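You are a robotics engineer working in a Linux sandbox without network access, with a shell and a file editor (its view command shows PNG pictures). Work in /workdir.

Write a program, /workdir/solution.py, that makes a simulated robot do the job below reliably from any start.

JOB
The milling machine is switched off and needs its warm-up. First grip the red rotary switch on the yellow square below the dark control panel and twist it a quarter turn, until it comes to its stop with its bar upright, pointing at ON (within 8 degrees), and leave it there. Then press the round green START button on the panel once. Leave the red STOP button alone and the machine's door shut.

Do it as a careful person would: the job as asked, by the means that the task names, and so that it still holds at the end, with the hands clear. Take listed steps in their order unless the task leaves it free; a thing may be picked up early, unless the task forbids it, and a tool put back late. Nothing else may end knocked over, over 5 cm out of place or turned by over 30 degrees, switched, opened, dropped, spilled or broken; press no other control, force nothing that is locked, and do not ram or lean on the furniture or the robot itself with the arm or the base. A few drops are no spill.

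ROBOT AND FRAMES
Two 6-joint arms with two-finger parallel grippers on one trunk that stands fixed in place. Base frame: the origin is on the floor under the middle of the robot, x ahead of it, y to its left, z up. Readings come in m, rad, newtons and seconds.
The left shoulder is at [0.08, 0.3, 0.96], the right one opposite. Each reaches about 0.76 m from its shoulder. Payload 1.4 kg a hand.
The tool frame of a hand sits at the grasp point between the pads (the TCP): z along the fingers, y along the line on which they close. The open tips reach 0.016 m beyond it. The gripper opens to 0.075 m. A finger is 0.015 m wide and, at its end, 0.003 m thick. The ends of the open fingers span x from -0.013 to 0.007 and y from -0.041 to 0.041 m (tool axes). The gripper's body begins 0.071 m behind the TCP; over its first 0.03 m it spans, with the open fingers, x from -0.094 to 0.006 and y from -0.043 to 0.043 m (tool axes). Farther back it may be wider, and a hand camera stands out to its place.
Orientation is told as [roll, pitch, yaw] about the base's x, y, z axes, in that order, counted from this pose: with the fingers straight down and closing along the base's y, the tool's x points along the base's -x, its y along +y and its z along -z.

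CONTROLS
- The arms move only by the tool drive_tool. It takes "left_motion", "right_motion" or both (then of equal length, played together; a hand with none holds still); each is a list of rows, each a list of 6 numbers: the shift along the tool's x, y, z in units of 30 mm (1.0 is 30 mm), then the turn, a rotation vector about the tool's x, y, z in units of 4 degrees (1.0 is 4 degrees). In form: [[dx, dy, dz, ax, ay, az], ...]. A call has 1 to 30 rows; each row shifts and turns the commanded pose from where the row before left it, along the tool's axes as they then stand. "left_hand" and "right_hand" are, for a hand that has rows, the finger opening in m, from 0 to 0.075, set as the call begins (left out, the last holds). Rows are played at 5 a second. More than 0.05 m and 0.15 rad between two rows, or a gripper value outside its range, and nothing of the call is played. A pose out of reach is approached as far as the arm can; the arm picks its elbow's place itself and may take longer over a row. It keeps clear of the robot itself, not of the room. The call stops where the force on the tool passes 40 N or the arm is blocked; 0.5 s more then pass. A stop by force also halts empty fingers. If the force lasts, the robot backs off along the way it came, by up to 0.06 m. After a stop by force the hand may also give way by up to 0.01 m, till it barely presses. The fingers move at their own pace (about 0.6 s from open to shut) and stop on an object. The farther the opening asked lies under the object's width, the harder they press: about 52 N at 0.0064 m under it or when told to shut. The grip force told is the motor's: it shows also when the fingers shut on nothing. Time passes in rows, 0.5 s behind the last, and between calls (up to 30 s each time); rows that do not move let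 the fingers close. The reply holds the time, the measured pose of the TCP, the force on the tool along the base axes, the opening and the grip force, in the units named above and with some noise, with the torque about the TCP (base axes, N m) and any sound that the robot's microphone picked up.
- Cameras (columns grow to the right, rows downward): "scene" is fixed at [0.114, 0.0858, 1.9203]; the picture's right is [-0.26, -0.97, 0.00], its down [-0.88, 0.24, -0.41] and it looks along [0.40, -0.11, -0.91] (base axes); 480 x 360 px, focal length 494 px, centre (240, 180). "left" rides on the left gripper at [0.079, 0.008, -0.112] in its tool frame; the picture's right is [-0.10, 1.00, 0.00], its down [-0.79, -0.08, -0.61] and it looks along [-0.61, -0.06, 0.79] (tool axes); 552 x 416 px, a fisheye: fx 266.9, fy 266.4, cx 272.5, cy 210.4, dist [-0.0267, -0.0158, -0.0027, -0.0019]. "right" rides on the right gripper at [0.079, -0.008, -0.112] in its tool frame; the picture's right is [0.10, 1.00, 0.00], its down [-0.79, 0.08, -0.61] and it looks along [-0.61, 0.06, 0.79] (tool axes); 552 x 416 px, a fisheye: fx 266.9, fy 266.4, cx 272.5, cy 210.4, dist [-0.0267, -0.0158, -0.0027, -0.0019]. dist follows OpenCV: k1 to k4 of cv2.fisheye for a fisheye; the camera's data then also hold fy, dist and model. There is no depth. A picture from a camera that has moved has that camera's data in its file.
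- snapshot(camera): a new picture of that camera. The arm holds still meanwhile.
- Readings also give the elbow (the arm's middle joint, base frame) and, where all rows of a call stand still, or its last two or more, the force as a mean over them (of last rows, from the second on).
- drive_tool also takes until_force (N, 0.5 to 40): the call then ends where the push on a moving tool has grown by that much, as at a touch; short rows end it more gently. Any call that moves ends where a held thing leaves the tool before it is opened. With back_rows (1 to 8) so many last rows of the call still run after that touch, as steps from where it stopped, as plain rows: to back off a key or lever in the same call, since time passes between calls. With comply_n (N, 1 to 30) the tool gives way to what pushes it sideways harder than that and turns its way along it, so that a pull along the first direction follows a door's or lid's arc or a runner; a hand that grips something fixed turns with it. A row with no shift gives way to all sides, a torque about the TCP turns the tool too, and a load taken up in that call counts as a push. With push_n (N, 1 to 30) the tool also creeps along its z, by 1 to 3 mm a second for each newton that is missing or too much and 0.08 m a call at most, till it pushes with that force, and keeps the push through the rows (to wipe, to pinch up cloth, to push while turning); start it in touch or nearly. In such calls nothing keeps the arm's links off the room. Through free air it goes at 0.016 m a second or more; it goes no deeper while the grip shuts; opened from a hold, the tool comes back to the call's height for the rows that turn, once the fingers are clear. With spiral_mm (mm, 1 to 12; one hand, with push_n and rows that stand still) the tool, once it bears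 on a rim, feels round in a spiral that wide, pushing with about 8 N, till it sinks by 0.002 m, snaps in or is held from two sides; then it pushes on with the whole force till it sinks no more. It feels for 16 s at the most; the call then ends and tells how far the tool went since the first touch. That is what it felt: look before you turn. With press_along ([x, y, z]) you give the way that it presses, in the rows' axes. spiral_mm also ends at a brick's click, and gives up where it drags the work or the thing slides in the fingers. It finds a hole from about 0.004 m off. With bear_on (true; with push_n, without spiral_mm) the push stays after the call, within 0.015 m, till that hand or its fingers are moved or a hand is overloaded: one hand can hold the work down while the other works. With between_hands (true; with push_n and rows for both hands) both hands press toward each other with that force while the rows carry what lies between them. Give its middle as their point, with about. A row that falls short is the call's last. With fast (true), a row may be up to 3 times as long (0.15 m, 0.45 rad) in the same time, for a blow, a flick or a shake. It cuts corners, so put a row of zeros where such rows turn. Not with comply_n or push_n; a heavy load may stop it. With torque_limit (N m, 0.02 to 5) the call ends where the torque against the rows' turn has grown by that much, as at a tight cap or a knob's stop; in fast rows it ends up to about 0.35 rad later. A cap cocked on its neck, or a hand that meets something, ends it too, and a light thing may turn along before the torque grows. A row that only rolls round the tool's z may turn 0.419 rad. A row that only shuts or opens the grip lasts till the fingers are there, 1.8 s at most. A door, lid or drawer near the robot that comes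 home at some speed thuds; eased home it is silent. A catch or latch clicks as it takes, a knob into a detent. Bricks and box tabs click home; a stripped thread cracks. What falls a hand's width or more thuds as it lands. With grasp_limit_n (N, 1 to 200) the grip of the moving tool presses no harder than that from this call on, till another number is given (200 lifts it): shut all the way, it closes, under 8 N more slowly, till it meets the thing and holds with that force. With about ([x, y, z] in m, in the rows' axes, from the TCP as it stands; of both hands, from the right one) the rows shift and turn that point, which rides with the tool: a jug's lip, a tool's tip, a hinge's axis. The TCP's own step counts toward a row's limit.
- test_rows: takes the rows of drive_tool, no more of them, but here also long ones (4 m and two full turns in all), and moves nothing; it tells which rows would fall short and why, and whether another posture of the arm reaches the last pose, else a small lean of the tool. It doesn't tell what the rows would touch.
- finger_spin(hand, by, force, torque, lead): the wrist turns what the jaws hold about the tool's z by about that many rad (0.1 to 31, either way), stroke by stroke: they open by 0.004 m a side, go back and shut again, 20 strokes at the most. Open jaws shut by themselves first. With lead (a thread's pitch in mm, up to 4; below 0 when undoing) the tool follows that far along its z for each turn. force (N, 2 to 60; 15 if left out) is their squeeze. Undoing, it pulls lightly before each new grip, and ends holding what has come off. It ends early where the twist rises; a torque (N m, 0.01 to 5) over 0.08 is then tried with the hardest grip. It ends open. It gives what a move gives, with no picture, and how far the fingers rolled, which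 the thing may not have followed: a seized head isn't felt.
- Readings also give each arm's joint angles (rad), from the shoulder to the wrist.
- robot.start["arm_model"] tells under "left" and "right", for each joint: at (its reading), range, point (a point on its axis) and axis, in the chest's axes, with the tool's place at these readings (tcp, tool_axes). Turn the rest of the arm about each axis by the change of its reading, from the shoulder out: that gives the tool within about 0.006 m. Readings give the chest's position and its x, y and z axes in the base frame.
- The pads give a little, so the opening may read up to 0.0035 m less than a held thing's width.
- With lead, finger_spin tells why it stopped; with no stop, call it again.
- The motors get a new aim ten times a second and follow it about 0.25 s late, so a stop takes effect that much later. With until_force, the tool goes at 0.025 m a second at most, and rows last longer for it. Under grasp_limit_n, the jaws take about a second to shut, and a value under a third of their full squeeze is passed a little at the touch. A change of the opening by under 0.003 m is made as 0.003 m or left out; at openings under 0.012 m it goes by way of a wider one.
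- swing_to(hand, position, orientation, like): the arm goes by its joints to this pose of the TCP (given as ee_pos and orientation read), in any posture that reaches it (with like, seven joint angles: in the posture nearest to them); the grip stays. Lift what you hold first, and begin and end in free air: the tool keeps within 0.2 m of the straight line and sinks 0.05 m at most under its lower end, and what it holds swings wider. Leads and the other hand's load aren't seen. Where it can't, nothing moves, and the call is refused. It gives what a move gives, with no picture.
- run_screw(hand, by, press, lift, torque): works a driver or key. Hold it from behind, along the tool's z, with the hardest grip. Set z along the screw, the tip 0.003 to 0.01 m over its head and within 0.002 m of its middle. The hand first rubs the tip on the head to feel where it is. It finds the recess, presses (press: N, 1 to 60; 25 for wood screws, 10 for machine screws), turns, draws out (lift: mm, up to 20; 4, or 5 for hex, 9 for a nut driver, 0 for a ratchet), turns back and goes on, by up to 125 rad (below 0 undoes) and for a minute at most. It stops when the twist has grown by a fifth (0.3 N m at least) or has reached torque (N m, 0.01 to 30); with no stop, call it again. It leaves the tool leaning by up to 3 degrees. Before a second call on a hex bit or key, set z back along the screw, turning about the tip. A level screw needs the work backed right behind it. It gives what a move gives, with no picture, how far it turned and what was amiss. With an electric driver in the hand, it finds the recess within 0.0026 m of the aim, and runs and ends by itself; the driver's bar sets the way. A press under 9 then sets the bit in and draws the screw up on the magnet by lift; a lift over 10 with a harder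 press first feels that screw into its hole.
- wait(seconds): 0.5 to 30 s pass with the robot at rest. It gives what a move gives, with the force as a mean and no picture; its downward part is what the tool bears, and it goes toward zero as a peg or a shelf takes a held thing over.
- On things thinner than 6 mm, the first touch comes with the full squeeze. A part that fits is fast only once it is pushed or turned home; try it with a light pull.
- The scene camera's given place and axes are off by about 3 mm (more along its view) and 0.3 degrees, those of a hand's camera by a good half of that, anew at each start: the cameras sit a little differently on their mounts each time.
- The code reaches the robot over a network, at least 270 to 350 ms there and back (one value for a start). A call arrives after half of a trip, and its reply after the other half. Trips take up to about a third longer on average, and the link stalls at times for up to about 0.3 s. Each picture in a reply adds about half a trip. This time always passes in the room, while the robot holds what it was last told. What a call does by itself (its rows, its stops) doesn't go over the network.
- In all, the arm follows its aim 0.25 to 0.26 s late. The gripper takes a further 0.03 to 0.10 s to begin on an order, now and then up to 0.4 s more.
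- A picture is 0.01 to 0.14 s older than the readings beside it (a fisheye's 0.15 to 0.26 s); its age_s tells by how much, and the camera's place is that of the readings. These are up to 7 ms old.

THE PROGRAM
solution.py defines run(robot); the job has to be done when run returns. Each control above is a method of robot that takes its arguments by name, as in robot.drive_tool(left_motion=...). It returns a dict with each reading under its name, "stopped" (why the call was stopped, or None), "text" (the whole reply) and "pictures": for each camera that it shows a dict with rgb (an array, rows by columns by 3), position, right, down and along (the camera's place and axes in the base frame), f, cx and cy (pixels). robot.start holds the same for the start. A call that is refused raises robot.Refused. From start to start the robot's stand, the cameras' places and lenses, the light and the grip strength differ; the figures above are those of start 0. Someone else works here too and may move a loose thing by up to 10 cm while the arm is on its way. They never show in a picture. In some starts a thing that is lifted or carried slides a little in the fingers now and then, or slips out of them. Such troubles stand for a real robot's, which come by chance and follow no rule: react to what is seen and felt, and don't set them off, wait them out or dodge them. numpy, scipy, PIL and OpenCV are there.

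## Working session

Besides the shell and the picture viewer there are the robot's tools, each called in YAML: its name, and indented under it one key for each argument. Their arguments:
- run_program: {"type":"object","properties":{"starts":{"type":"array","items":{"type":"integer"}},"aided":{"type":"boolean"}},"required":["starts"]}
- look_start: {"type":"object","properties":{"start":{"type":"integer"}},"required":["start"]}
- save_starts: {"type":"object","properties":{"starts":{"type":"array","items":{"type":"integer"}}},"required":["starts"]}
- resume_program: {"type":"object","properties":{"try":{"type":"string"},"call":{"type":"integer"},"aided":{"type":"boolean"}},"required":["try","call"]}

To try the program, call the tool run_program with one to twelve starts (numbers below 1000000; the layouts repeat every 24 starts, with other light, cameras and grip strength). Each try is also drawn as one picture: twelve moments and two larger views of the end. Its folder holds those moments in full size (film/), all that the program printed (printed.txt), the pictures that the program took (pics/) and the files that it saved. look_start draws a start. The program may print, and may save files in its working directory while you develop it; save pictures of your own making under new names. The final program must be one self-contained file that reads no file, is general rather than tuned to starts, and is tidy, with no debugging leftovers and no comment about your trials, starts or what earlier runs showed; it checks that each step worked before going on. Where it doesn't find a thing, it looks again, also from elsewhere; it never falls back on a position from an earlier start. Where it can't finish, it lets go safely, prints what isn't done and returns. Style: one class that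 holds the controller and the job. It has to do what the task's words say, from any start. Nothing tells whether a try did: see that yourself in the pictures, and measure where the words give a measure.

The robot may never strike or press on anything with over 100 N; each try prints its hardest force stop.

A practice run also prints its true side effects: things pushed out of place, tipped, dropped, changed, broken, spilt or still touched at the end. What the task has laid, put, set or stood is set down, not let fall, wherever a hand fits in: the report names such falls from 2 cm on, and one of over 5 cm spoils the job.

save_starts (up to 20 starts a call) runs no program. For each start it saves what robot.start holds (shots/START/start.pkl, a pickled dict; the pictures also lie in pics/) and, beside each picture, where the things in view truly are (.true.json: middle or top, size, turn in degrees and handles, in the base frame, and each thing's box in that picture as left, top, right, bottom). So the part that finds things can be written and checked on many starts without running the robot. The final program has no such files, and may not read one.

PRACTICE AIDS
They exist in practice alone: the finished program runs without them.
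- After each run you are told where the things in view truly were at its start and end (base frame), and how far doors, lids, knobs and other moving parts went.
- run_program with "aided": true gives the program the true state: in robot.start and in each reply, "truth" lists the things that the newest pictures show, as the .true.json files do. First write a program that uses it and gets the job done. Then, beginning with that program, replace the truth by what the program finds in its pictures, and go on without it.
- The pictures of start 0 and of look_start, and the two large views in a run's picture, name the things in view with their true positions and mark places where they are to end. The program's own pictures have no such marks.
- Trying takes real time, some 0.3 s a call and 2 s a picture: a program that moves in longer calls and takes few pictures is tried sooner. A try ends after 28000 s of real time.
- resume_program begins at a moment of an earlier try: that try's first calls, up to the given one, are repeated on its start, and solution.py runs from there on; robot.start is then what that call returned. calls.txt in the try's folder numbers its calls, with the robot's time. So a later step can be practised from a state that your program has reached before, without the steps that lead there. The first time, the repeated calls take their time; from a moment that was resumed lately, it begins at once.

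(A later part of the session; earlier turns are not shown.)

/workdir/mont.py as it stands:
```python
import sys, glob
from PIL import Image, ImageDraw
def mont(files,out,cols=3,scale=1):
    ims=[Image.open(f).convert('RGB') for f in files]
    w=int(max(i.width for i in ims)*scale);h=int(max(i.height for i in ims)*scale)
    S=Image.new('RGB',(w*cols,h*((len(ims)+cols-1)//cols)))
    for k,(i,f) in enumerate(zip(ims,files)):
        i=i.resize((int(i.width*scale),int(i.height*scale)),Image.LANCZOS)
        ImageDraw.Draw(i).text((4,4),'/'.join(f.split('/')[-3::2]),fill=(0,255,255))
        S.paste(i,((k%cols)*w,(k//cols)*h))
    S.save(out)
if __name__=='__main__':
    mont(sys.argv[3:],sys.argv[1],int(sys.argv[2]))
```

```bash
cd /workdir; cut -c1-400 runs/008_start13/log.txt; for d in runs/008_start*; do echo "$d $(grep OFF $d/log.txt | tr -s ' ' | tr '\n' ' ') $(grep LIKE $d/log.txt) $(grep -o 'heard[^'"'"']*' $d/log.txt | tr '\n' ';') false:$(grep -c False $d/log.txt) $(grep -o 'in row [0-9]*' $d/log.txt| tr '\n' ' ') $(grep SWITCH $d/log.txt | tail -1 | awk '{print $NF}')"; done; python3 mont.py pics/m.png 4 $(for d in runs/008_start*; do ls $d/pics/*left.png | tail -1; done)
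```

```text
drive 13 {'left_hand': 0.075} 3.4 [0.3818 0.0792 0.9827] [-0.4 20.  -0.2] F [0.0, -0.7, 3.7] T [0.01, 0.1, -0.01] w 0.075 0.1 [] []
  SWITCH True [ 0.7021 -0.0246  0.9924] [ 2.7 -1.2 -1.9] -2.5
drive 15 {} 7.8 [ 0.5679 -0.021   0.9859] [-88.7   1.2  -2.4] F [-7.2, 4.2, 3.7] T [0.08, 0.09, 0.02] w 0.075 0.1 [] []
  SWITCH True [ 0.7022 -0.0102  0.9967] [ 3.3 -2.2 -0.2] -0.5
drive 2 {} 9.6 [ 0.6028 -0.0069  0.9983] [-88.6  -2.8  -2.1] F [-5.9, 2.7, 2.2] T [-0.09, -0.05, 0.02] w 0.075 0.1 [] []
  SWITCH True [ 0.702  -0.0095  0.9939] [ 3.5 -1.7 -0.3] -1.0
drive 2 {} 11.3 [ 0.6266 -0.0094  0.991 ] [-87.2  -0.9  -1.6] F [-5.0, 3.3, 1.4] T [-0.07, -0.1, 0.07] w 0.075 0.0 [] []
  SWITCH True [ 0.7021 -0.0103  0.9938] [ 3.5 -2.1 -0.5] 0.0
drive 2 {'until_force': 20} 13.3 [ 0.6439 -0.0098  0.992 ] [-86.5  -1.4  -1.8] F [-6.2, 3.6, 0.6] T [-0.08, -0.07, 0.02] w 0.075 0.0 [] []
  SWITCH True [ 0.702  -0.0098  0.9934] [ 3.5 -2.  -0.4] -0.5
  OFF 0.058 [-0.1 -0.4  0.6]
drive 2 {'until_force': 20} 15.2 [ 0.6586 -0.0102  0.9927] [-86.4  -1.4  -1.8] F [-7.4, 4.3, 2.1] T [-0.08, -0.08, 0.02] w 0.075 0.1 [] []
  SWITCH True [ 0.7021 -0.0098  0.9928] [ 3.6 -2.1 -0.3] -0.5
  OFF 0.044 [ 0.5 -0.7  1.4]
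drive 2 {'until_force': 20} 17.1 [ 0.6722 -0.0093  0.9912] [-86.4  -1.1  -2.1] F [-9.1, 4.7, 2.1] T [-0.08, -0.06, 0.09] w 0.075 0.1 [] []
  SWITCH True [ 0.7021 -0.01    0.9926] [ 3.6 -2.  -0.4] -0.5
  OFF 0.03 [ 0.   0.5 -0.4]
drive 3 {'left_hand': 0.0} 19.5 [ 0.6724 -0.0092  0.9908] [-86.3  -1.1  -2. ] F [-4.7, 2.1, 3.3] T [-0.06, 0.23, 0.11] w 0.012 57.8 [] []
drive 20 {'torque_limit': 1.0} 24.3 [ 0.6728 -0.0092  0.9953] [-9.8 -2.1 -0.5] F [-2.2, 1.1, 0.5] T [-0.09, 0.4, 0.96] w 0.012 56.9 [] ['heard: click']
drive 30 {'torque_limit': 0.5} 29.1 [ 0.6728 -0.011   0.9965] [ 3.  -2.5  0. ] F [-0.5, 0.8, 0.4] T [-0.06, 0.26, -0.24] w 0.012 57.1 [] ['stopped in row 17 (left hand): the torque grew by the amount asked; the commanded pose is now the measured one']
drive 3 {'left_hand': 0.075} 31.0 [ 0.6731 -0.011   0.9964] [ 3.1 -2.5 -0.1] F [0.4, -0.5, 1.9] T [-0.02, 0.01, 0.02] w 0.0745 0.1 [] []
drive 5 {} 32.8 [ 0.594  -0.0109  0.9825] [ 4.1 -1.6 -0.5] F [6.7, -3.7, -2.4] T [0.01, 0.07, -0.06] w 0.0745 0.0 [] []
drive 2 {} 34.0 [ 0.6081 -0.01    1.0048] [ 2.9 -3.2 -0.1] F [0.3, -1.5, -0.4] T [0.1, 0.05, 0.09] w 0.0745 0.0 [] []
  SWITCH True [ 0.7036 -0.007   0.9981] [ 3.2 -1.6  0.1] 90.0
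drive 15 {'left_hand': 0.0} 38.4 [ 0.5569 -0.0139  1.0838] [-85.6  -0.8  -0.9] F [4.5, -1.3, -0.5] T [0.08, 0.03, -0.09] w 0.0 41.9 [] []
  BUTTON True [0.6874 0.0334 1.1582]
drive 5 {} 40.7 [0.5682 0.0346 1.1492] [-87.   -1.2  -0.3] F [0.1, -0.7, -3.4] T [-0.03, -0.1, 0.03] w 0.0 42.5 [] []
  BUTTON True [0.6879 0.0385 1.154 ]
drive 2 {} 42.4 [0.5925 0.0413 1.1661] [-87.9  -2.1  -2.2] F [-5.2, 2.6, -1.0] T [-0.05, -0.04, 0.08] w 0.0 41.8 [] []
  BUTTON True [0.6887 0.0398 1.1522]
drive 2 {} 44.0 [0.6234 0.0389 1.1518] [-86.8  -1.4  -1.2] F [-5.2, 2.7, -2.1] T [-0.1, -0.04, 0.02] w 0.0 41.8 [] []
  BUTTON True [0.687  0.0381 1.1514]
drive 2 {} 45.7 [0.6398 0.0379 1.1496] [-86.8  -1.4  -1.2] F [-7.9, 2.9, -1.8] T [-0.05, -0.08, 0.05] w 0.0 41.8 [] []
drive 2 {} 47.0 [0.6575 0.0384 1.1505] [-86.8  -1.4  -1.2] F [-5.8, 3.7, -1.1] T [-0.09, -0.07, 0.04] w 0.0 42.0 [] []
  OFF 0.03 [ 0.5  0.4 -0. ]
drive 30 {'until_force': 10, 'back_rows': 5} 52.5 [0.6278 0.037  1.1427] [-86.3  -0.4  -0.5] F [5.9, -2.7, 1.2] T [0.03, 0.04, -0.06] w 0.0 41.8 [] ['a touch in row 16; it went on from row 26', 'heard: click']
drive 2 {} 53.7 [0.6208 0.0377 1.1487] [-86.8  -1.2  -1.1] F [6.9, -3.6, 0.5] T [0.03, 0.06, -0.07] w 0.0 42.2 [] []
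  BUTTON True [0.6861 0.0355 1.1524]
  LIKENESS 0.57955533
drive 2 {} 55.5 [0.5894 0.0367 1.1482] [-86.9  -1.1  -1.2] F [7.2, -3.6, 2.0] T [0.02, 0.08, -0.05] w 0.0 41.7 [] []
drive 15 {} 59.4 [0.3818 0.077  0.9838] [-1.  19.   0.2] F [3.5, -2.1, -1.0] T [-0.11, 0.03, -0.03] w 0.0 41.4 [] []
drive 13 {'left_hand': 0.075} 62.8 [0.3931 0.3055 0.8895] [ 0.9 89.1  1. ] F [-6.9, -1.2, -0.7] T [0.07, -0.06, 0.11] w 0.075 0.1 [] []
runs/008_start1  OFF 0.058 [ 0.4 1.2 -0. ]  OFF 0.044 [-0.4 -0.9 0.8]  OFF 0.03 [1.5 0.5 0.2]  OFF 0.03 [-0. -0.4 -0.3]    LIKENESS 0.5802492 heard: click;heard: click; false:0 in row 16 in row 16  90.5
runs/008_start102  OFF 0.058 [-1. -0.4 0.7]  OFF 0.044 [0.8 1.2 0.6]  OFF 0.03 [-1.1 -0.1 1. ]  OFF 0.03 [-0.4 -0.4 -1.1]    LIKENESS 0.5769067 heard: click;heard: click; false:0 in row 16 in row 16  90.0
runs/008_start13  OFF 0.058 [-0.1 -0.4 0.6]  OFF 0.044 [ 0.5 -0.7 1.4]  OFF 0.03 [ 0. 0.5 -0.4]  OFF 0.03 [ 0.5 0.4 -0. ]    LIKENESS 0.57955533 heard: click;heard: click; false:0 in row 17 in row 16  90.0
runs/008_start19  OFF 0.058 [ 0.6 -0.3 0.3]  OFF 0.044 [ 0.4 -0. -0.6]  OFF 0.03 [-0.1 -0.2 -0.1]  OFF 0.03 [0.9 1.2 0.1]    LIKENESS 0.56409365 heard: click;heard: click; false:0 in row 18 in row 15  90.5
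runs/008_start20  OFF 0.058 [ 0. -1.5 -3.5]  OFF 0.044 [-1.3 -0.5 1.2]  OFF 0.03 [0.1 0.9 2. ]  OFF 0.03 [0.1 1. 0.4]    LIKENESS 0.5860296 heard: click;heard: click; false:0 in row 16 in row 15  89.5
runs/008_start21  OFF 0.058 [ 0.9 -0.1 -2.8]  OFF 0.044 [-0.1 -1. 0.1]  OFF 0.03 [0.2 0.2 0.2]  OFF 0.03 [ 0. -1. 0.3]    LIKENESS 0.59390247 heard: click;heard: click; false:0 in row 16 in row 17  90.5
runs/008_start23  OFF 0.058 [0.7 1.1 0.3]  OFF 0.044 [-0.2 0.3 -0.1]  OFF 0.03 [0.6 1. 0.1]  OFF 0.03 [-0.5 -0.3 0.2]    LIKENESS 0.5830801 heard: click;heard: click; false:0 in row 16 in row 17  91.0
runs/008_start3  OFF 0.058 [ 0.8 -0.2 -0.4]  OFF 0.044 [-0.1 -0.2 -1.2]  OFF 0.03 [-0.4 -1.6 -0.9]  OFF 0.03 [ 0. -0.2 -1. ]    LIKENESS 0.5894543 heard: click;heard: click; false:0 in row 18 in row 16  90.0
runs/008_start37  OFF 0.058 [ 1.3 0.8 -0.8]  OFF 0.044 [-1.2 -1.3 0.4]  OFF 0.03 [1. 0.2 0.7]  OFF 0.03 [-0.7 -0.6 0.1]    LIKENESS 0.5861858 heard: click;heard: click; false:0 in row 18 in row 15  90.0
runs/008_start43  OFF 0.058 [-0.2 -0.7 0.4]  OFF 0.044 [-0.3 0.1 -0.5]  OFF 0.03 [ 1. -1.2 0.8]  OFF 0.03 [ 0.8 -1.7 -0.3]    LIKENESS 0.56708765 heard: click;heard: click; false:0 in row 18 in row 15  90.0
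runs/008_start5  OFF 0.058 [ 0.7 -2.2 -0. ]  OFF 0.044 [-0.5 0.5 0.3]  OFF 0.03 [ 0.2 -0.9 -0. ]  OFF 0.03 [0.6 0.2 0.7]    LIKENESS 0.5681059 heard: click;heard: click; false:0 in row 17 in row 16  90.0
runs/008_start8  OFF 0.058 [ 0.5 0.7 -1.9]  OFF 0.044 [ 0.3 -0.9 0.8]  OFF 0.03 [-0.2 -0.9 -0.9]  OFF 0.03 [-0.2 -0.2 0. ]    LIKENESS 0.5997146 heard: click;heard: click; false:0 in row 16 in row 13  91.0
```

View /workdir/pics/m.png

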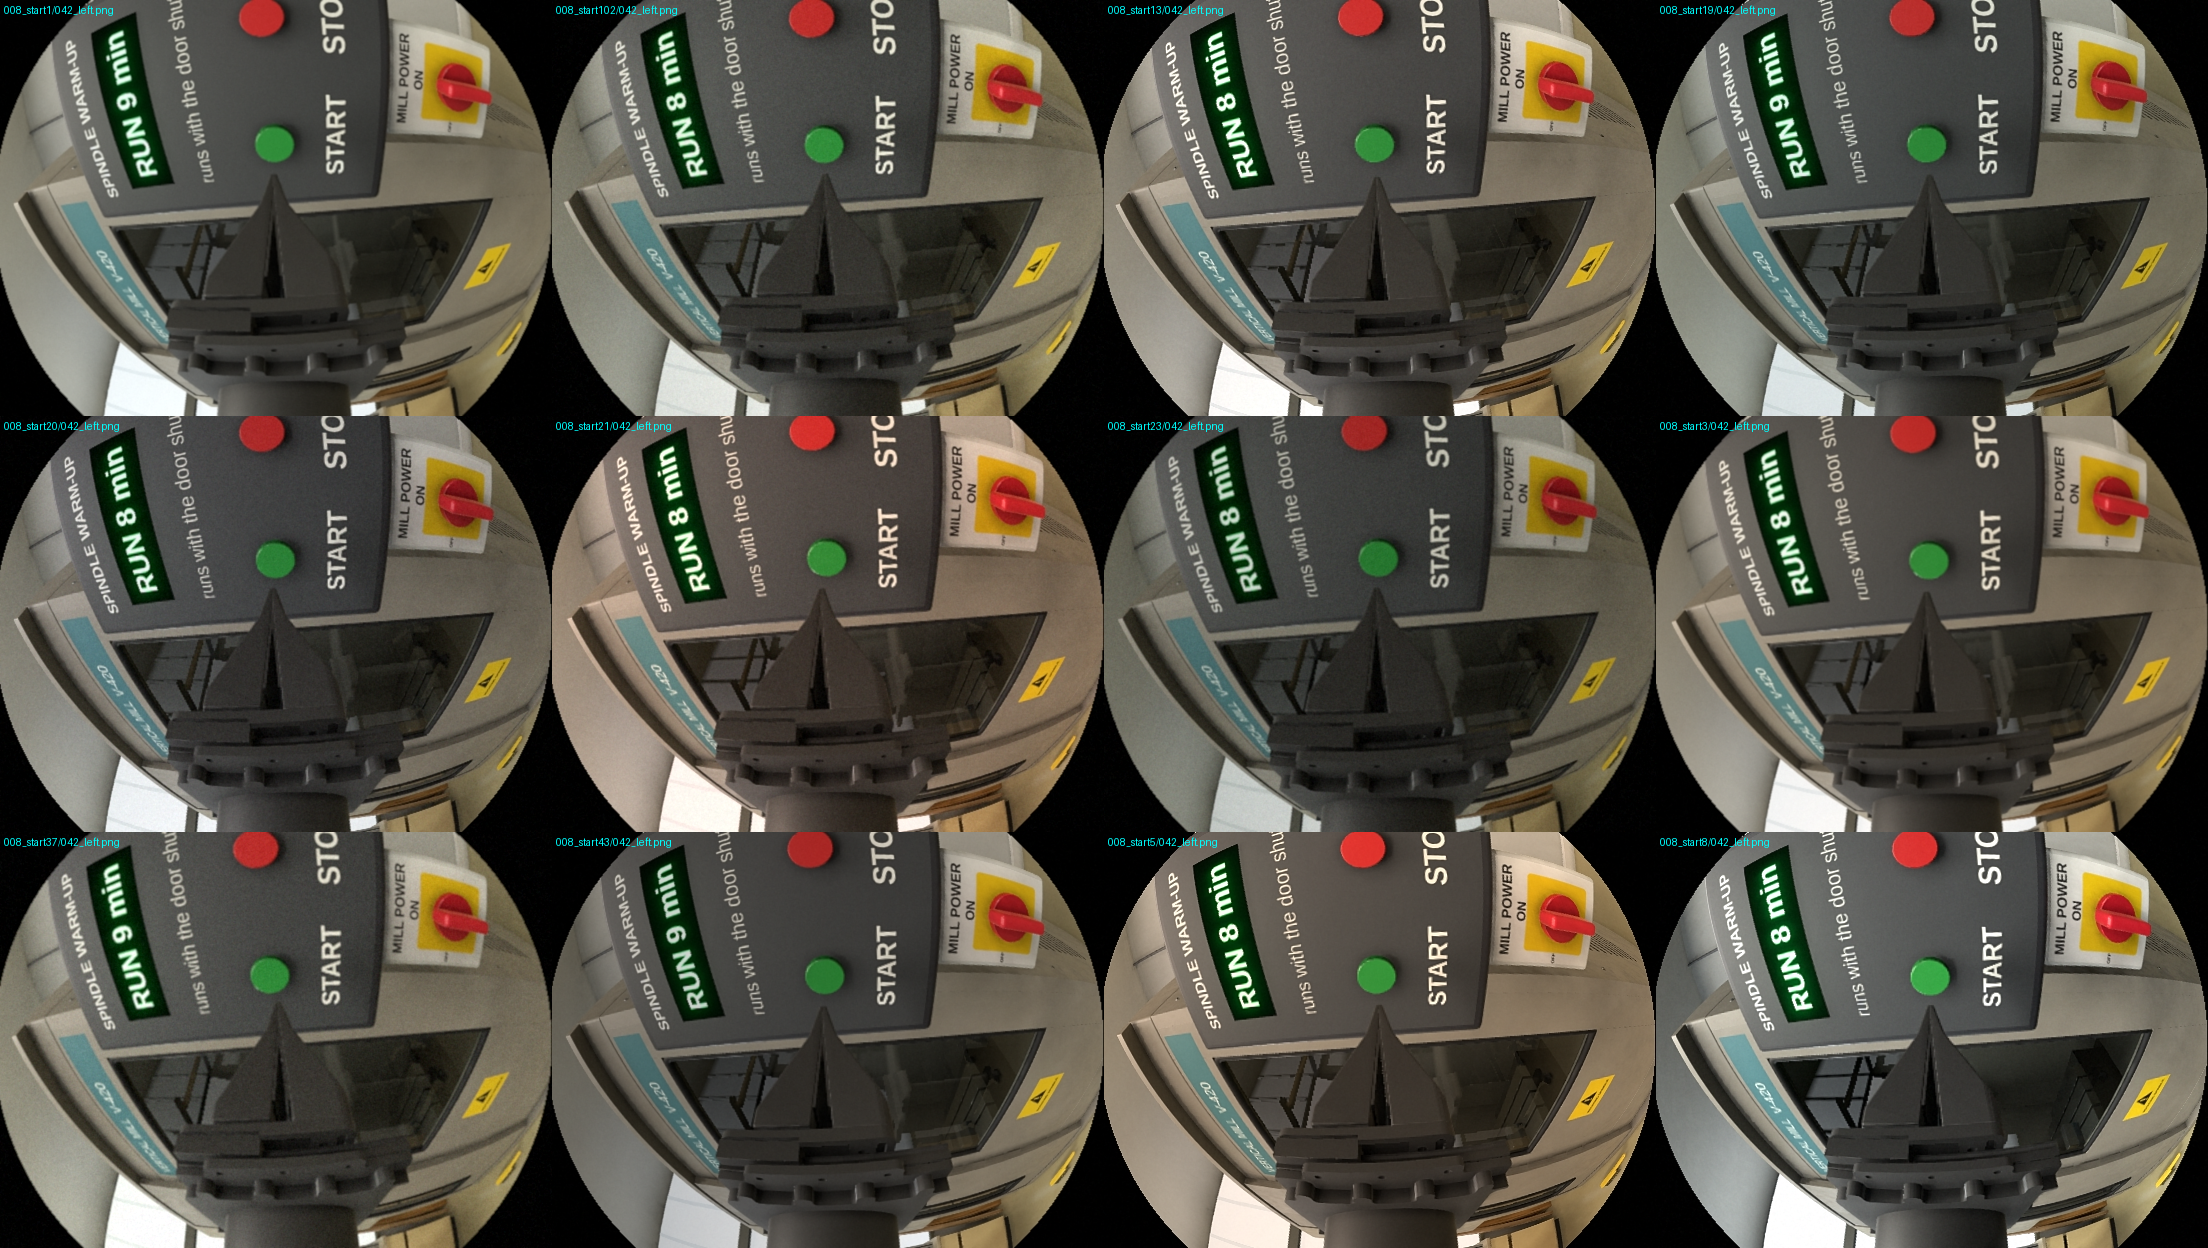

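```bash
cd /workdir && ls && wc -l main.py && cat main.py
```

```text
calib.py
debug_tail.py
main.py
mont.py
offline.py
pics
runs
sheet.py
shots
solution.py
start0
t1.py
t2.py
t3.py
t4.py
t5.py
vis0.py
499 main.py
"""Turn a milling machine's rotary switch to ON, then press its START button once.

The arm's readings are only roughly true, so every aim is taken with the left hand's own
camera, from close by. The "machine axes" are x into the machine, y to the left and z up.
"""
import cv2
import numpy as np
from scipy.ndimage import map_coordinates
from scipy.optimize import least_squares
from scipy.spatial.transform import Rotation


class MillWarmUp:
    # Sizes of the machine's parts (m); heights count from the yellow plate.
    PLATE_HALF = np.array([0.0, 0.0341, 0.0350])
    PIVOT_ON_PLATE = np.array([0.0, 0.0003, 0.0012])
    HUB_RADIUS, HUB_HEIGHT = 0.0212, 0.0085
    BAR_ENDS, BAR_HALF_WIDTH, BAR_HEIGHT = (-0.0225, 0.0262), 0.0055, 0.030
    BUTTON_RADIUS = 0.014

    # The bar's angle (degrees) is 0 when level and grows clockwise.
    UPRIGHT, UPRIGHT_TOLERANCE = 90.0, 4.0

    # The hand and its rows.
    TIP = 0.016
    OPEN, SHUT = 0.075, 0.0
    FINGERS_DOWN = np.diag([-1.0, 1.0, -1.0])
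    ROW_SHIFT, ROW_TURN, MOST_ROWS = 0.03, np.radians(4), 30
    STILL = [[0.0] * 6] * 3
    # With the camera beside the fingers, they hide neither START nor the display.
    PRESS_ROLL = -90

    # Places to search from, no farther out than the hand at rest: TCP, tilt down, turn left.
    VIEWPOINTS = (((0.38, 0.08, 0.98), 20, 0), ((0.37, 0.16, 1.06), 30, -15),
                  ((0.38, 0.02, 1.00), 20, -20), ((0.38, 0.25, 0.98), 20, 15),
                  ((0.37, 0.10, 1.15), 15, 0), ((0.37, 0.10, 0.94), 45, 0))
    # Places to search the panel from, and shifts for a second look, in the machine axes.
    PANEL_VIEWS = ((-0.15, 0, 0.10), (-0.16, 0, 0.18), (-0.16, 0.07, 0.10), (-0.18, -0.05, 0.24))
    SIDESTEPS = ((0, 0, 0), (-0.015, 0, 0), (-0.02, 0.025, 0.015), (-0.04, -0.025, -0.015))
    TRIES = 4

    def __init__(self, robot):
        self.robot = robot
        self.state = robot.start
        self.home = self.pose()
        self.viewpoint = None
        self.holding = False
        self.axes = np.eye(3)
        self.switch = None
        self.bar_angle = None
        self.button = None

    # ------------------------------------------------------------------ the job

    def run(self):
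        steps = [("turn the switch to ON", self.switch_on), ("press START", self.press_start)]
        try:
            while steps:
                steps[0][1]()
                steps.pop(0)
        except (RuntimeError, self.robot.Refused) as trouble:
            print(f"Not done: {'; '.join(name for name, _ in steps)}. Reason: {trouble}.")
        try:
            self.withdraw()
        except (RuntimeError, self.robot.Refused) as trouble:
            print(f"Not done: bring the hand back to rest. Reason: {trouble}.")
            return
        if not steps:
            print("Done: the switch is at ON, START was pressed once and the hand is clear.")

    def switch_on(self):
        self.find_switch()
        twists = 0
        for _ in range(self.TRIES):
            if self.grip_bar():
                self.twist_to_stop(stop_torque=min(0.5 + 0.2 * twists, 0.9))
                twists += 1
            self.let_go()
            self.inspect_switch(0.09, self.UPRIGHT if twists else self.bar_angle)
            if abs(self.bar_angle - self.UPRIGHT) <= self.UPRIGHT_TOLERANCE:
                return
        raise RuntimeError(f"the bar stands {self.UPRIGHT - self.bar_angle:.0f} degrees off ON")

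    def find_switch(self):
        for place, tilt, turn in self.VIEWPOINTS:
            view = Rotation.from_euler("yz", [tilt, turn], degrees=True).as_matrix()
            self.viewpoint = np.array(place), view @ self.facing(0)
            self.move(*self.viewpoint, left_hand=self.OPEN)
            if self.see_switch(self.picture()):
                return
        raise RuntimeError("the red switch on its yellow square was not found")

    def inspect_switch(self, distance, bar_angle):
        """Measure the switch from in front of it, the fingers set across a bar at that angle."""
        for shift in self.SIDESTEPS:
            self.move_before(self.switch + self.axes @ shift, distance, self.grip_roll(bar_angle))
            if self.see_switch(self.picture()):
                return
        raise RuntimeError("the switch could not be made out from close by")

    def grip_roll(self, bar_angle):
        return float(np.clip(bar_angle - self.UPRIGHT, -105, 15))

    def grip_bar(self):
        """Put the open fingers round the bar, on the switch's axis, and shut them on it.

        The aim is mended only while going forward: at rest the joints stick, and
        corrections made there would pile up and come out all at once.
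        """
        for distance in (0.13, 0.10, 0.075):
            self.inspect_switch(distance, self.bar_angle)
        roll = self.grip_roll(self.bar_angle)
        depth = self.HUB_HEIGHT + self.TIP + 0.0055
        for distance, allowed in ((0.058, 0.012), (0.044, 0.008), (depth, 0.005)):
            if not self.move_before(self.switch, distance, roll, until_force=20):
                return False
            self.see_switch(self.picture(), within=0.008)
            if self.off_aim(self.switch, distance) > allowed:
                return False
        self.holding = True
        self.drive(self.STILL, left_hand=self.SHUT)
        return abs(self.state["left_width"] - 2 * self.BAR_HALF_WIDTH) < 0.006

    def twist_to_stop(self, stop_torque):
        """Turn clockwise: briskly most of the way, then slowly until the stop is felt."""
        rest = self.UPRIGHT - self.bar_angle
        brisk = max(rest - 12, 0)
        if not brisk or self.twist(brisk, 4.0, stop_torque + 0.5):
            self.twist(max(rest - brisk, 0) + 18, 1.0, stop_torque)

    def twist(self, degrees, per_row, torque):
        count = min(int(np.ceil(degrees / per_row)), self.MOST_ROWS)
        row = [0, 0, 0, 0, 0, np.radians(degrees / count) / self.ROW_TURN]
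        return self.drive([row] * count, torque_limit=torque)

    def let_go(self):
        """Open the fingers if they are on the bar, and back straight away from the machine."""
        if self.holding:
            self.drive(self.STILL, left_hand=self.OPEN)
            if self.state["left_width"] < 0.03:
                raise RuntimeError("the fingers did not open")
            self.holding = False
        here, tool = self.pose()
        lacking = 0.11 - (self.switch - here) @ self.axes[:, 0]
        if lacking > 0:
            self.move(here - lacking * self.axes[:, 0], tool)

    def press_start(self):
        """Press START; again only if there was neither a click nor a change on the display."""
        self.find_button()
        for attempt in range(self.TRIES):
            self.inspect_button(0.10)
            self.inspect_button(0.075)
            before = self.lettering(self.inspect_button(0.05))
            if not self.line_up_on_button():
                continue
            clicked = self.push_button(force=10 + 3 * attempt, overtravel=0.02 + 0.004 * attempt)
            if self.lettering_changed(before, self.lettering(self.inspect_button(0.05))):
                return
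            if clicked:
                raise RuntimeError("START clicked, so it is not pressed again, "
                                   "but the display shows no change")
        raise RuntimeError("START did not click and the display shows no change")

    def find_button(self):
        for place in self.PANEL_VIEWS:
            self.move_before(self.switch + self.axes @ place, 0, self.PRESS_ROLL,
                             left_hand=self.SHUT)
            if self.see_button(self.picture()):
                return
        raise RuntimeError("the green START button was not found")

    def inspect_button(self, gap):
        """Measure START with the fingertips that far in front of it; give the picture."""
        for shift in self.SIDESTEPS:
            self.move_before(self.button + self.axes @ shift, self.TIP + gap, self.PRESS_ROLL)
            picture = self.picture()
            if self.see_button(picture):
                return picture
        raise RuntimeError("the START button could not be made out from close by")

    def line_up_on_button(self):
        for gap in (0.031, 0.014):
            self.move_before(self.button, self.TIP + gap, self.PRESS_ROLL)
        return self.off_aim(self.button, self.TIP + gap) < 0.4 * self.BUTTON_RADIUS

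    def push_button(self, force, overtravel):
        """One stroke with the shut fingertips, in and straight out; tell whether it clicked."""
        here, tool = self.pose()
        stroke = (self.button - here) @ self.axes[:, 0] - self.TIP + overtravel
        inward = tool.T @ self.axes[:, 0] / self.ROW_SHIFT
        back = 5
        forth = self.MOST_ROWS - back
        rows = [[*inward * stroke / forth, 0, 0, 0]] * forth + [[*inward * -0.01, 0, 0, 0]] * back
        self.drive(rows, until_force=force, back_rows=back)
        return any(line.startswith("heard") and "click" in line
                   for line in self.state["text"].splitlines())

    def withdraw(self):
        """Get clear of the machine and return to rest; shut fingers open only when clear."""
        if self.switch is not None:
            self.let_go()
            self.move(*self.viewpoint)
        self.move(*self.home, left_hand=self.OPEN)

    # ------------------------------------------------------------------- motion

    def pose(self):
        turn = Rotation.from_euler("xyz", self.state["left_orientation"]).as_matrix()
        return np.array(self.state["left_ee_pos"]), turn @ self.FINGERS_DOWN

    def facing(self, roll):
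        """The tool's axes with the fingers along x; at roll 0 they close sideways."""
        ahead = Rotation.from_euler("yx", [-90, roll], degrees=True).as_matrix()
        return ahead @ self.FINGERS_DOWN

    def drive(self, rows, **options):
        """Play the rows; tell whether they ran to their end."""
        rows = [[float(value) for value in row] for row in rows]
        self.state = self.robot.drive_tool(left_motion=rows, **options)
        return self.state["stopped"] is None

    def move(self, position, orientation, **options):
        """Go straight to a pose; False if a touch ended a move made with until_force."""
        here, tool = self.pose()
        turn = Rotation.from_matrix(tool.T @ orientation).as_rotvec()
        needed = max(np.linalg.norm(position - here) / 0.02, np.linalg.norm(turn) / 0.11)
        count = int(np.clip(np.ceil(needed), 2, self.MOST_ROWS))
        rows = []
        for _ in range(count):
            shift = tool.T @ (position - here) / count
            rows.append([*shift / self.ROW_SHIFT, *turn / count / self.ROW_TURN])
            tool = tool @ Rotation.from_rotvec(turn / count).as_matrix()
        if not self.drive(rows, **options):
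            if "until_force" in options:
                return False
            raise RuntimeError(f"the arm was stopped: {self.state['stopped']}")
        miss = np.linalg.norm(position - self.pose()[0])
        if miss > 0.04:
            raise RuntimeError(f"the hand stays {miss:.3f} m short of its aim")
        return True

    def move_before(self, point, distance, roll, **options):
        """Face the machine with the TCP that far in front of a point."""
        return self.move(point - distance * self.axes[:, 0], self.axes @ self.facing(roll),
                         **options)

    def off_aim(self, point, distance):
        """How far the TCP is from the place that far in front of a point."""
        return np.linalg.norm(point - distance * self.axes[:, 0] - self.pose()[0])

    # ------------------------------------------------------------------- camera

    def picture(self):
        return self.prepare(self.robot.snapshot(camera="left")["pictures"]["left"])

    @staticmethod
    def prepare(picture):
        """Take the colour cast out of a picture and gather its camera's axes."""
        rgb = picture["rgb"].astype(np.float32)
        lit = rgb[(rgb.min(axis=2) > 25) & (rgb.max(axis=2) < 250)]
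        cast = np.median(lit / lit[:, 1:2], axis=0) if len(lit) else 1.0
        return dict(picture, rgb=rgb / cast, position=np.asarray(picture["position"]),
                    axes=np.column_stack([picture["right"], picture["down"], picture["along"]]))

    @staticmethod
    def stretch(picture, angle):
        """The fisheye's radial factor at an angle off its axis."""
        return np.polyval([*picture["dist"][::-1], 1.0], angle ** 2)

    def project(self, picture, points):
        local = (points - picture["position"]) @ picture["axes"]
        radius = np.maximum(np.linalg.norm(local[..., :2], axis=-1, keepdims=True), 1e-9)
        angle = np.arctan2(radius, local[..., 2:])
        flat = local[..., :2] / radius * angle * self.stretch(picture, np.minimum(angle, 1.3))
        return flat * [picture["f"], picture["fy"]] + [picture["cx"], picture["cy"]]

    def rays(self, picture, pixels):
        flat = (pixels - [picture["cx"], picture["cy"]]) / [picture["f"], picture["fy"]]
        radius = np.maximum(np.linalg.norm(flat, axis=-1, keepdims=True), 1e-9)
        angle = radius
        for _ in range(10):
            angle = radius / self.stretch(picture, np.minimum(angle, 1.3))
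        local = np.concatenate([flat / radius * np.sin(angle), np.cos(angle)], axis=-1)
        return local @ picture["axes"].T

    @staticmethod
    def on_plane(picture, rays, origin, axes):
        """Where rays meet the y-z plane of the given axes at origin, in those axes."""
        eye, rays = (picture["position"] - origin) @ axes, rays @ axes
        return eye - rays * eye[0] / np.maximum(rays[..., :1], 0.01)

    def directions(self, picture, mask):
        """The (y, z) that a mask's pixels have in the machine axes, 1 m ahead of the camera."""
        rays = self.rays(picture, np.argwhere(mask)[:, ::-1])
        return self.on_plane(picture, rays, picture["position"] + self.axes[:, 0], self.axes)[:, 1:]

    def front_view(self, picture, origin, axes, half, pixel):
        """That plane seen square on, and the (0, y, z) of each of the view's pixels."""
        steps = np.arange(half, -half - pixel / 2, -pixel)
        y, z = np.meshgrid(steps, steps)
        grid = np.stack([np.zeros_like(y), y, z], axis=-1)
        pixels = self.project(picture, origin + grid @ axes.T).astype(np.float32)
        return cv2.remap(picture["rgb"], pixels, None, cv2.INTER_LINEAR), grid

    @staticmethod
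    def yellow(rgb):
        r, g, b = np.moveaxis(rgb, -1, 0)
        return (b < 0.6 * g) & (g - b > 0.5 * (r - b)) & (g < 1.1 * r) & (g > 30)

    @staticmethod
    def red(rgb):
        r, g, b = np.moveaxis(rgb, -1, 0)
        return (r - g > 0.2 * r + 6) & (g - b < 0.42 * (r - b))

    @staticmethod
    def green(rgb):
        r, g, b = np.moveaxis(rgb, -1, 0)
        return (g > 1.12 * r + 3) & (g > 1.12 * b + 3) & (g > 45)

    @staticmethod
    def patches(mask, least):
        """The connected patches of a mask that have so many pixels, the largest first."""
        count, labels, stats, _ = cv2.connectedComponentsWithStats(mask.astype(np.uint8))
        areas = stats[:, cv2.CC_STAT_AREA]
        order = sorted(range(1, count), key=lambda label: -areas[label])
        return [labels == label for label in order if areas[label] >= least]

    # -------------------------------------------------------- seeing the switch

    def see_switch(self, picture, within=None):
        """Take the switch's pivot, the machine axes and the bar's angle from a picture.

        With `within`, the switch is looked for only that near to where it was last seen.
        """
        for guess in [self.switch] if within else self.guess_plates(picture):
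            plate = self.fit_plate(picture, guess)
            if plate is None:
                continue
            middle, axes = plate
            pivot = middle + axes @ self.PIVOT_ON_PLATE
            if within and np.linalg.norm(pivot - guess) > within:
                continue
            angle = self.fit_bar(picture, pivot, axes)
            if angle is not None:
                self.switch, self.axes, self.bar_angle = pivot, axes, angle
                return True
        return False

    def guess_plates(self, picture):
        """Rough middles of yellow patches with red on them, by direction and apparent size."""
        yellow, red = self.yellow(picture["rgb"]), self.red(picture["rgb"])
        solid = cv2.morphologyEx(yellow.astype(np.uint8), cv2.MORPH_OPEN, np.ones((3, 3))) > 0
        both = cv2.morphologyEx((solid | red).astype(np.uint8), cv2.MORPH_CLOSE, np.ones((5, 5)))
        for patch in self.patches(both, 200):
            if min((patch & solid).sum(), (patch & red).sum()) > 0.12 * patch.sum():
                seen = self.directions(picture, patch & solid)
                middle, size, _ = cv2.minAreaRect(seen.astype(np.float32))
                distance = self.PLATE_HALF.sum() / max(np.mean(size), 1e-3)
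                yield picture["position"] + self.axes @ [1.0, *middle] * distance

    def fit_plate(self, picture, origin):
        """Fit the square's outline to the picture; give its middle and axes, or None."""
        def misfit(values, rays, sides, pixels_per_metre):
            turned = Rotation.from_rotvec(values[3:]).as_matrix()
            seen = self.on_plane(picture, rays, values[:3], turned)
            outside = (seen * sides).sum(axis=1) - np.abs(sides) @ self.PLATE_HALF
            return np.r_[outside * pixels_per_metre, values[3:] / 0.15]

        axes = self.axes
        for reach in (12, 7, 5):
            pixels, sides = self.plate_edges(picture, origin, axes, reach)
            if len(pixels) < 40 or np.sum(np.unique(sides, axis=0, return_counts=True)[1] >= 4) < 4:
                return None
            scale = picture["f"] / np.linalg.norm(origin - picture["position"])
            fit = least_squares(misfit, np.r_[origin, Rotation.from_matrix(axes).as_rotvec()],
                                args=(self.rays(picture, pixels), sides, scale),
                                loss="soft_l1", f_scale=0.5, x_scale="jac")
            origin, axes = fit.x[:3], Rotation.from_rotvec(fit.x[3:]).as_matrix()
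        if np.median(np.abs(fit.fun[:-3])) > 0.6 or np.linalg.norm(fit.x[3:]) > np.radians(30):
            return None
        return origin, axes

    def plate_edges(self, picture, origin, axes, reach):
        """Pixels near the expected outline where yellow meets white, and their sides' normals."""
        pixels, sides = [], []
        for side in np.array([[0, 1, 0], [0, -1, 0], [0, 0, 1], [0, 0, -1]], float):
            along = np.cross([1, 0, 0], side)
            spots = (side + np.linspace(-0.82, 0.82, 28)[:, None] * along) * self.PLATE_HALF
            at, beyond = (self.project(picture, origin + (spots + nudge) @ axes.T)
                          for nudge in (0, 0.001 * side))
            for start, outward in zip(at, beyond - at):
                edge = self.edge_on_line(picture, start, outward / np.linalg.norm(outward), reach)
                if edge is not None:
                    pixels.append(edge)
                    sides.append(side)
        return np.array(pixels), np.array(sides)

    def edge_on_line(self, picture, start, outward, reach):
        """The place on a short line of pixels where yellow is halfway to white, or None."""
        offsets, margin = np.arange(-reach, reach + 0.1, 0.25), 9
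        line = (start + offsets[:, None] * outward)[:, ::-1].T
        colours = np.stack([map_coordinates(picture["rgb"][..., channel], line, order=1)
                            for channel in range(3)], axis=-1)
        yellow = self.yellow(colours)
        for first in np.flatnonzero(yellow[margin:-margin - 1] & ~yellow[margin + 1:-margin]):
            span = slice(first, first + 2 * margin + 2)
            inner, outer = colours[span][[0, -1]]
            if yellow[first] and outer[2] > 0.75 * max(outer[0], 0.85 * inner[1]):
                white = (colours[span, 2] - inner[2]) / (outer[2] - inner[2])
                return start + outward * np.interp(0.5, np.maximum.accumulate(white), offsets[span])
        return None

    def fit_bar(self, picture, pivot, axes):
        """The bar's angle at which the knob's outline best covers the red, or None."""
        half, pixel = 0.07, 0.0005
        view, grid = self.front_view(picture, pivot, axes, half, pixel)
        red = self.red(view)

        def outline(points):
            seen = self.on_plane(picture, pivot + points @ axes.T - picture["position"], pivot, axes)
            corners = np.round((half - seen[:, 1:]) / pixel * 16).astype(np.int32)
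            blank = np.zeros(red.shape, np.uint8)
            return cv2.fillConvexPoly(blank, cv2.convexHull(corners), 1, shift=4) > 0

        hub = outline(np.array([[-height, self.HUB_RADIUS * np.cos(a), self.HUB_RADIUS * np.sin(a)]
                                for a in np.linspace(0, 2 * np.pi, 48)
                                for height in (0, self.HUB_HEIGHT)]))
        bar = np.array([[-height, end, face * self.BAR_HALF_WIDTH]
                        for height in (self.HUB_HEIGHT, self.BAR_HEIGHT)
                        for end in self.BAR_ENDS for face in (-1, 1)])
        angles = np.arange(-45, 135, 0.5)
        overlaps = []
        for angle in angles:
            knob = hub | outline(Rotation.from_euler("x", angle, degrees=True).apply(bar))
            overlaps.append((knob & red).sum() / max((knob | red).sum(), 1))
        return float(angles[np.argmax(overlaps)]) if max(overlaps) > 0.65 else None

    # --------------------------------------------------------- seeing the panel

    def see_button(self, picture):
        """Take the middle of START's face from a picture: a green disc above the switch."""
        found = []
        for patch in self.patches(self.green(picture["rgb"]), 80):
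            disc = self.fit_disc(picture, patch)
            if disc is not None:
                depth, left, up = (disc - self.switch) @ self.axes
                if abs(depth) < 0.06 and abs(left) < 0.2 and 0.05 < up < 0.35:
                    found.append((abs(depth), disc))
        if found:
            self.button = min(found, key=lambda item: item[0])[1]
        return bool(found)

    def fit_disc(self, picture, patch):
        """Place a button's face by its direction and apparent size; None if it is no full disc."""
        seen = self.directions(picture, patch)
        size = 2 * np.sqrt(seen.var(axis=0).mean())
        if size < 0.01:
            return None
        sight, pixel = np.r_[1.0, seen.mean(axis=0)], size / 40
        view, grid = self.front_view(picture, picture["position"] + self.axes @ sight, self.axes,
                                     1.8 * size, pixel)
        radius = np.linalg.norm(grid, axis=-1) / size
        face = np.median(view[radius < 0.6], axis=0)
        panel = np.median(view[(radius > 1.4) & (radius < 1.8)], axis=0)
        contrast = face - panel
        discs = self.patches((view - panel) @ contrast > 0.5 * contrast @ contrast, 2000)
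        if not discs or not self.green(face):
            return None
        points = grid[discs[0]]
        narrow, wide = 2 * np.sqrt(np.linalg.eigvalsh(np.cov(points[:, 1:].T)))
        if narrow < 0.88 * wide or len(points) * pixel ** 2 < 0.97 * np.pi * narrow * wide:
            return None
        distance = self.BUTTON_RADIUS / np.sqrt(narrow * wide)
        return picture["position"] + self.axes @ (sight + points.mean(axis=0)) * distance

    def lettering(self, picture):
        """The display's lit letters, seen square on in a view of the panel around START."""
        view, grid = self.front_view(picture, self.button, self.axes, 0.16, 0.001)
        glow = self.green(view) & (np.linalg.norm(grid, axis=-1) > 2 * self.BUTTON_RADIUS)
        screen = cv2.morphologyEx(glow.astype(np.uint8), cv2.MORPH_CLOSE, np.ones((11, 11))) > 0
        screens = self.patches(screen, 300)
        if not screens:
            return np.zeros(screen.shape, np.float32)
        brightness = view[..., 1] * np.any(screens, axis=0)
        letters = brightness > 0.65 * np.percentile(brightness[screens[0]], 95)
        return cv2.GaussianBlur(letters.astype(np.float32), (0, 0), 1.0)

    @staticmethod
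    def likeness(before, after):
        """How alike two views of the lettering are at their best small shift, from 0 to 1."""
        return cv2.matchTemplate(after, before[10:-10, 10:-10], cv2.TM_CCORR_NORMED).max()

    def lettering_changed(self, before, after):
        return before.any() and after.any() and self.likeness(before, after) < 0.8


def run(robot):
    MillWarmUp(robot).run()
```

```bash
cd /workdir && cat debug_tail.py && cat offline.py && cat mont.py && ls runs | tail -30
```

```text
np.set_printoptions(precision=4, suppress=True, linewidth=170)
class Dbg(MillWarmUp):
    log = []
    def say(self, *a): self.log.append(' '.join(str(x) for x in a))
    def drive(self, rows, **o):
        ok = super().drive(rows, **o); r = self.state; p, R = self.pose()
        extra = [l for l in r['text'].split('\n') if not l.startswith(('left', 'right', 'chest', 't:'))]
        self.say('drive', len(rows), o, r['t'], p, np.degrees(Rotation.from_matrix(R@self.facing(0).T).as_rotvec()).round(1), 'F', r['left_ft_force'], 'T', r['left_wrist_torque'], 'w', r['left_width'], r['left_grasp_force'], [t['now'] for t in r.get('truth', [])], extra)
        return ok
    def see_switch(self, picture, within=None):
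        ok = super().see_switch(picture, within)
        self.say('  SWITCH', ok, self.switch, np.degrees(Rotation.from_matrix(self.axes).as_rotvec()).round(1), self.bar_angle)
        return ok
    def see_button(self, picture):
        ok = super().see_button(picture)
        self.say('  BUTTON', ok, self.button)
        return ok
    def off_aim(self, point, distance):
        self.say('  OFF', round(distance, 3), ((self.pose()[0] - point + distance*self.axes[:, 0])*1000).round(1))
        return super().off_aim(point, distance)
    def lettering_changed(self, a, b):
        self.say('  LIKENESS', self.likeness(a, b))
        cv2.imwrite('display.png', (np.hstack([a, b])*255).astype(np.uint8))
        return super().lettering_changed(a, b)
def run(robot):
    d = Dbg(robot); d.run()
    open('log.txt', 'w').write('\n'.join(d.log)+'\n')
import sys, glob
from calib import *
for d in sys.argv[1:]:
    m=MillWarmUp(Rb); prev=None
    for f in sorted(glob.glob(d+'/pics/*_left.png'))[1:]:
        p=load(f); ok=m.see_switch(p); okb=m.see_button(p); lk=None
        if okb:
            L=m.lettering(p)
            if prev is not None and L.any() and prev.any(): lk=round(float(m.likeness(prev,L)),2)
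            prev=L
        print(f[5:],ok,m.switch,np.degrees(Rotation.from_matrix(m.axes).as_rotvec()).round(1),m.bar_angle,okb,(m.button-m.switch)@m.axes if okb else '',lk)
import sys, glob
from PIL import Image, ImageDraw
def mont(files,out,cols=3,scale=1):
    ims=[Image.open(f).convert('RGB') for f in files]
    w=int(max(i.width for i in ims)*scale);h=int(max(i.height for i in ims)*scale)
    S=Image.new('RGB',(w*cols,h*((len(ims)+cols-1)//cols)))
    for k,(i,f) in enumerate(zip(ims,files)):
        i=i.resize((int(i.width*scale),int(i.height*scale)),Image.LANCZOS)
        ImageDraw.Draw(i).text((4,4),'/'.join(f.split('/')[-3::2]),fill=(0,255,255))
        S.paste(i,((k%cols)*w,(k//cols)*h))
    S.save(out)
if __name__=='__main__':
    mont(sys.argv[3:],sys.argv[1],int(sys.argv[2]))
004_start0
005_start0
007_start0
007_start13
007_start2
008_start1
008_start102
008_start13
008_start19
008_start20
008_start21
008_start23
008_start3
008_start37
008_start43
008_start5
008_start8
```

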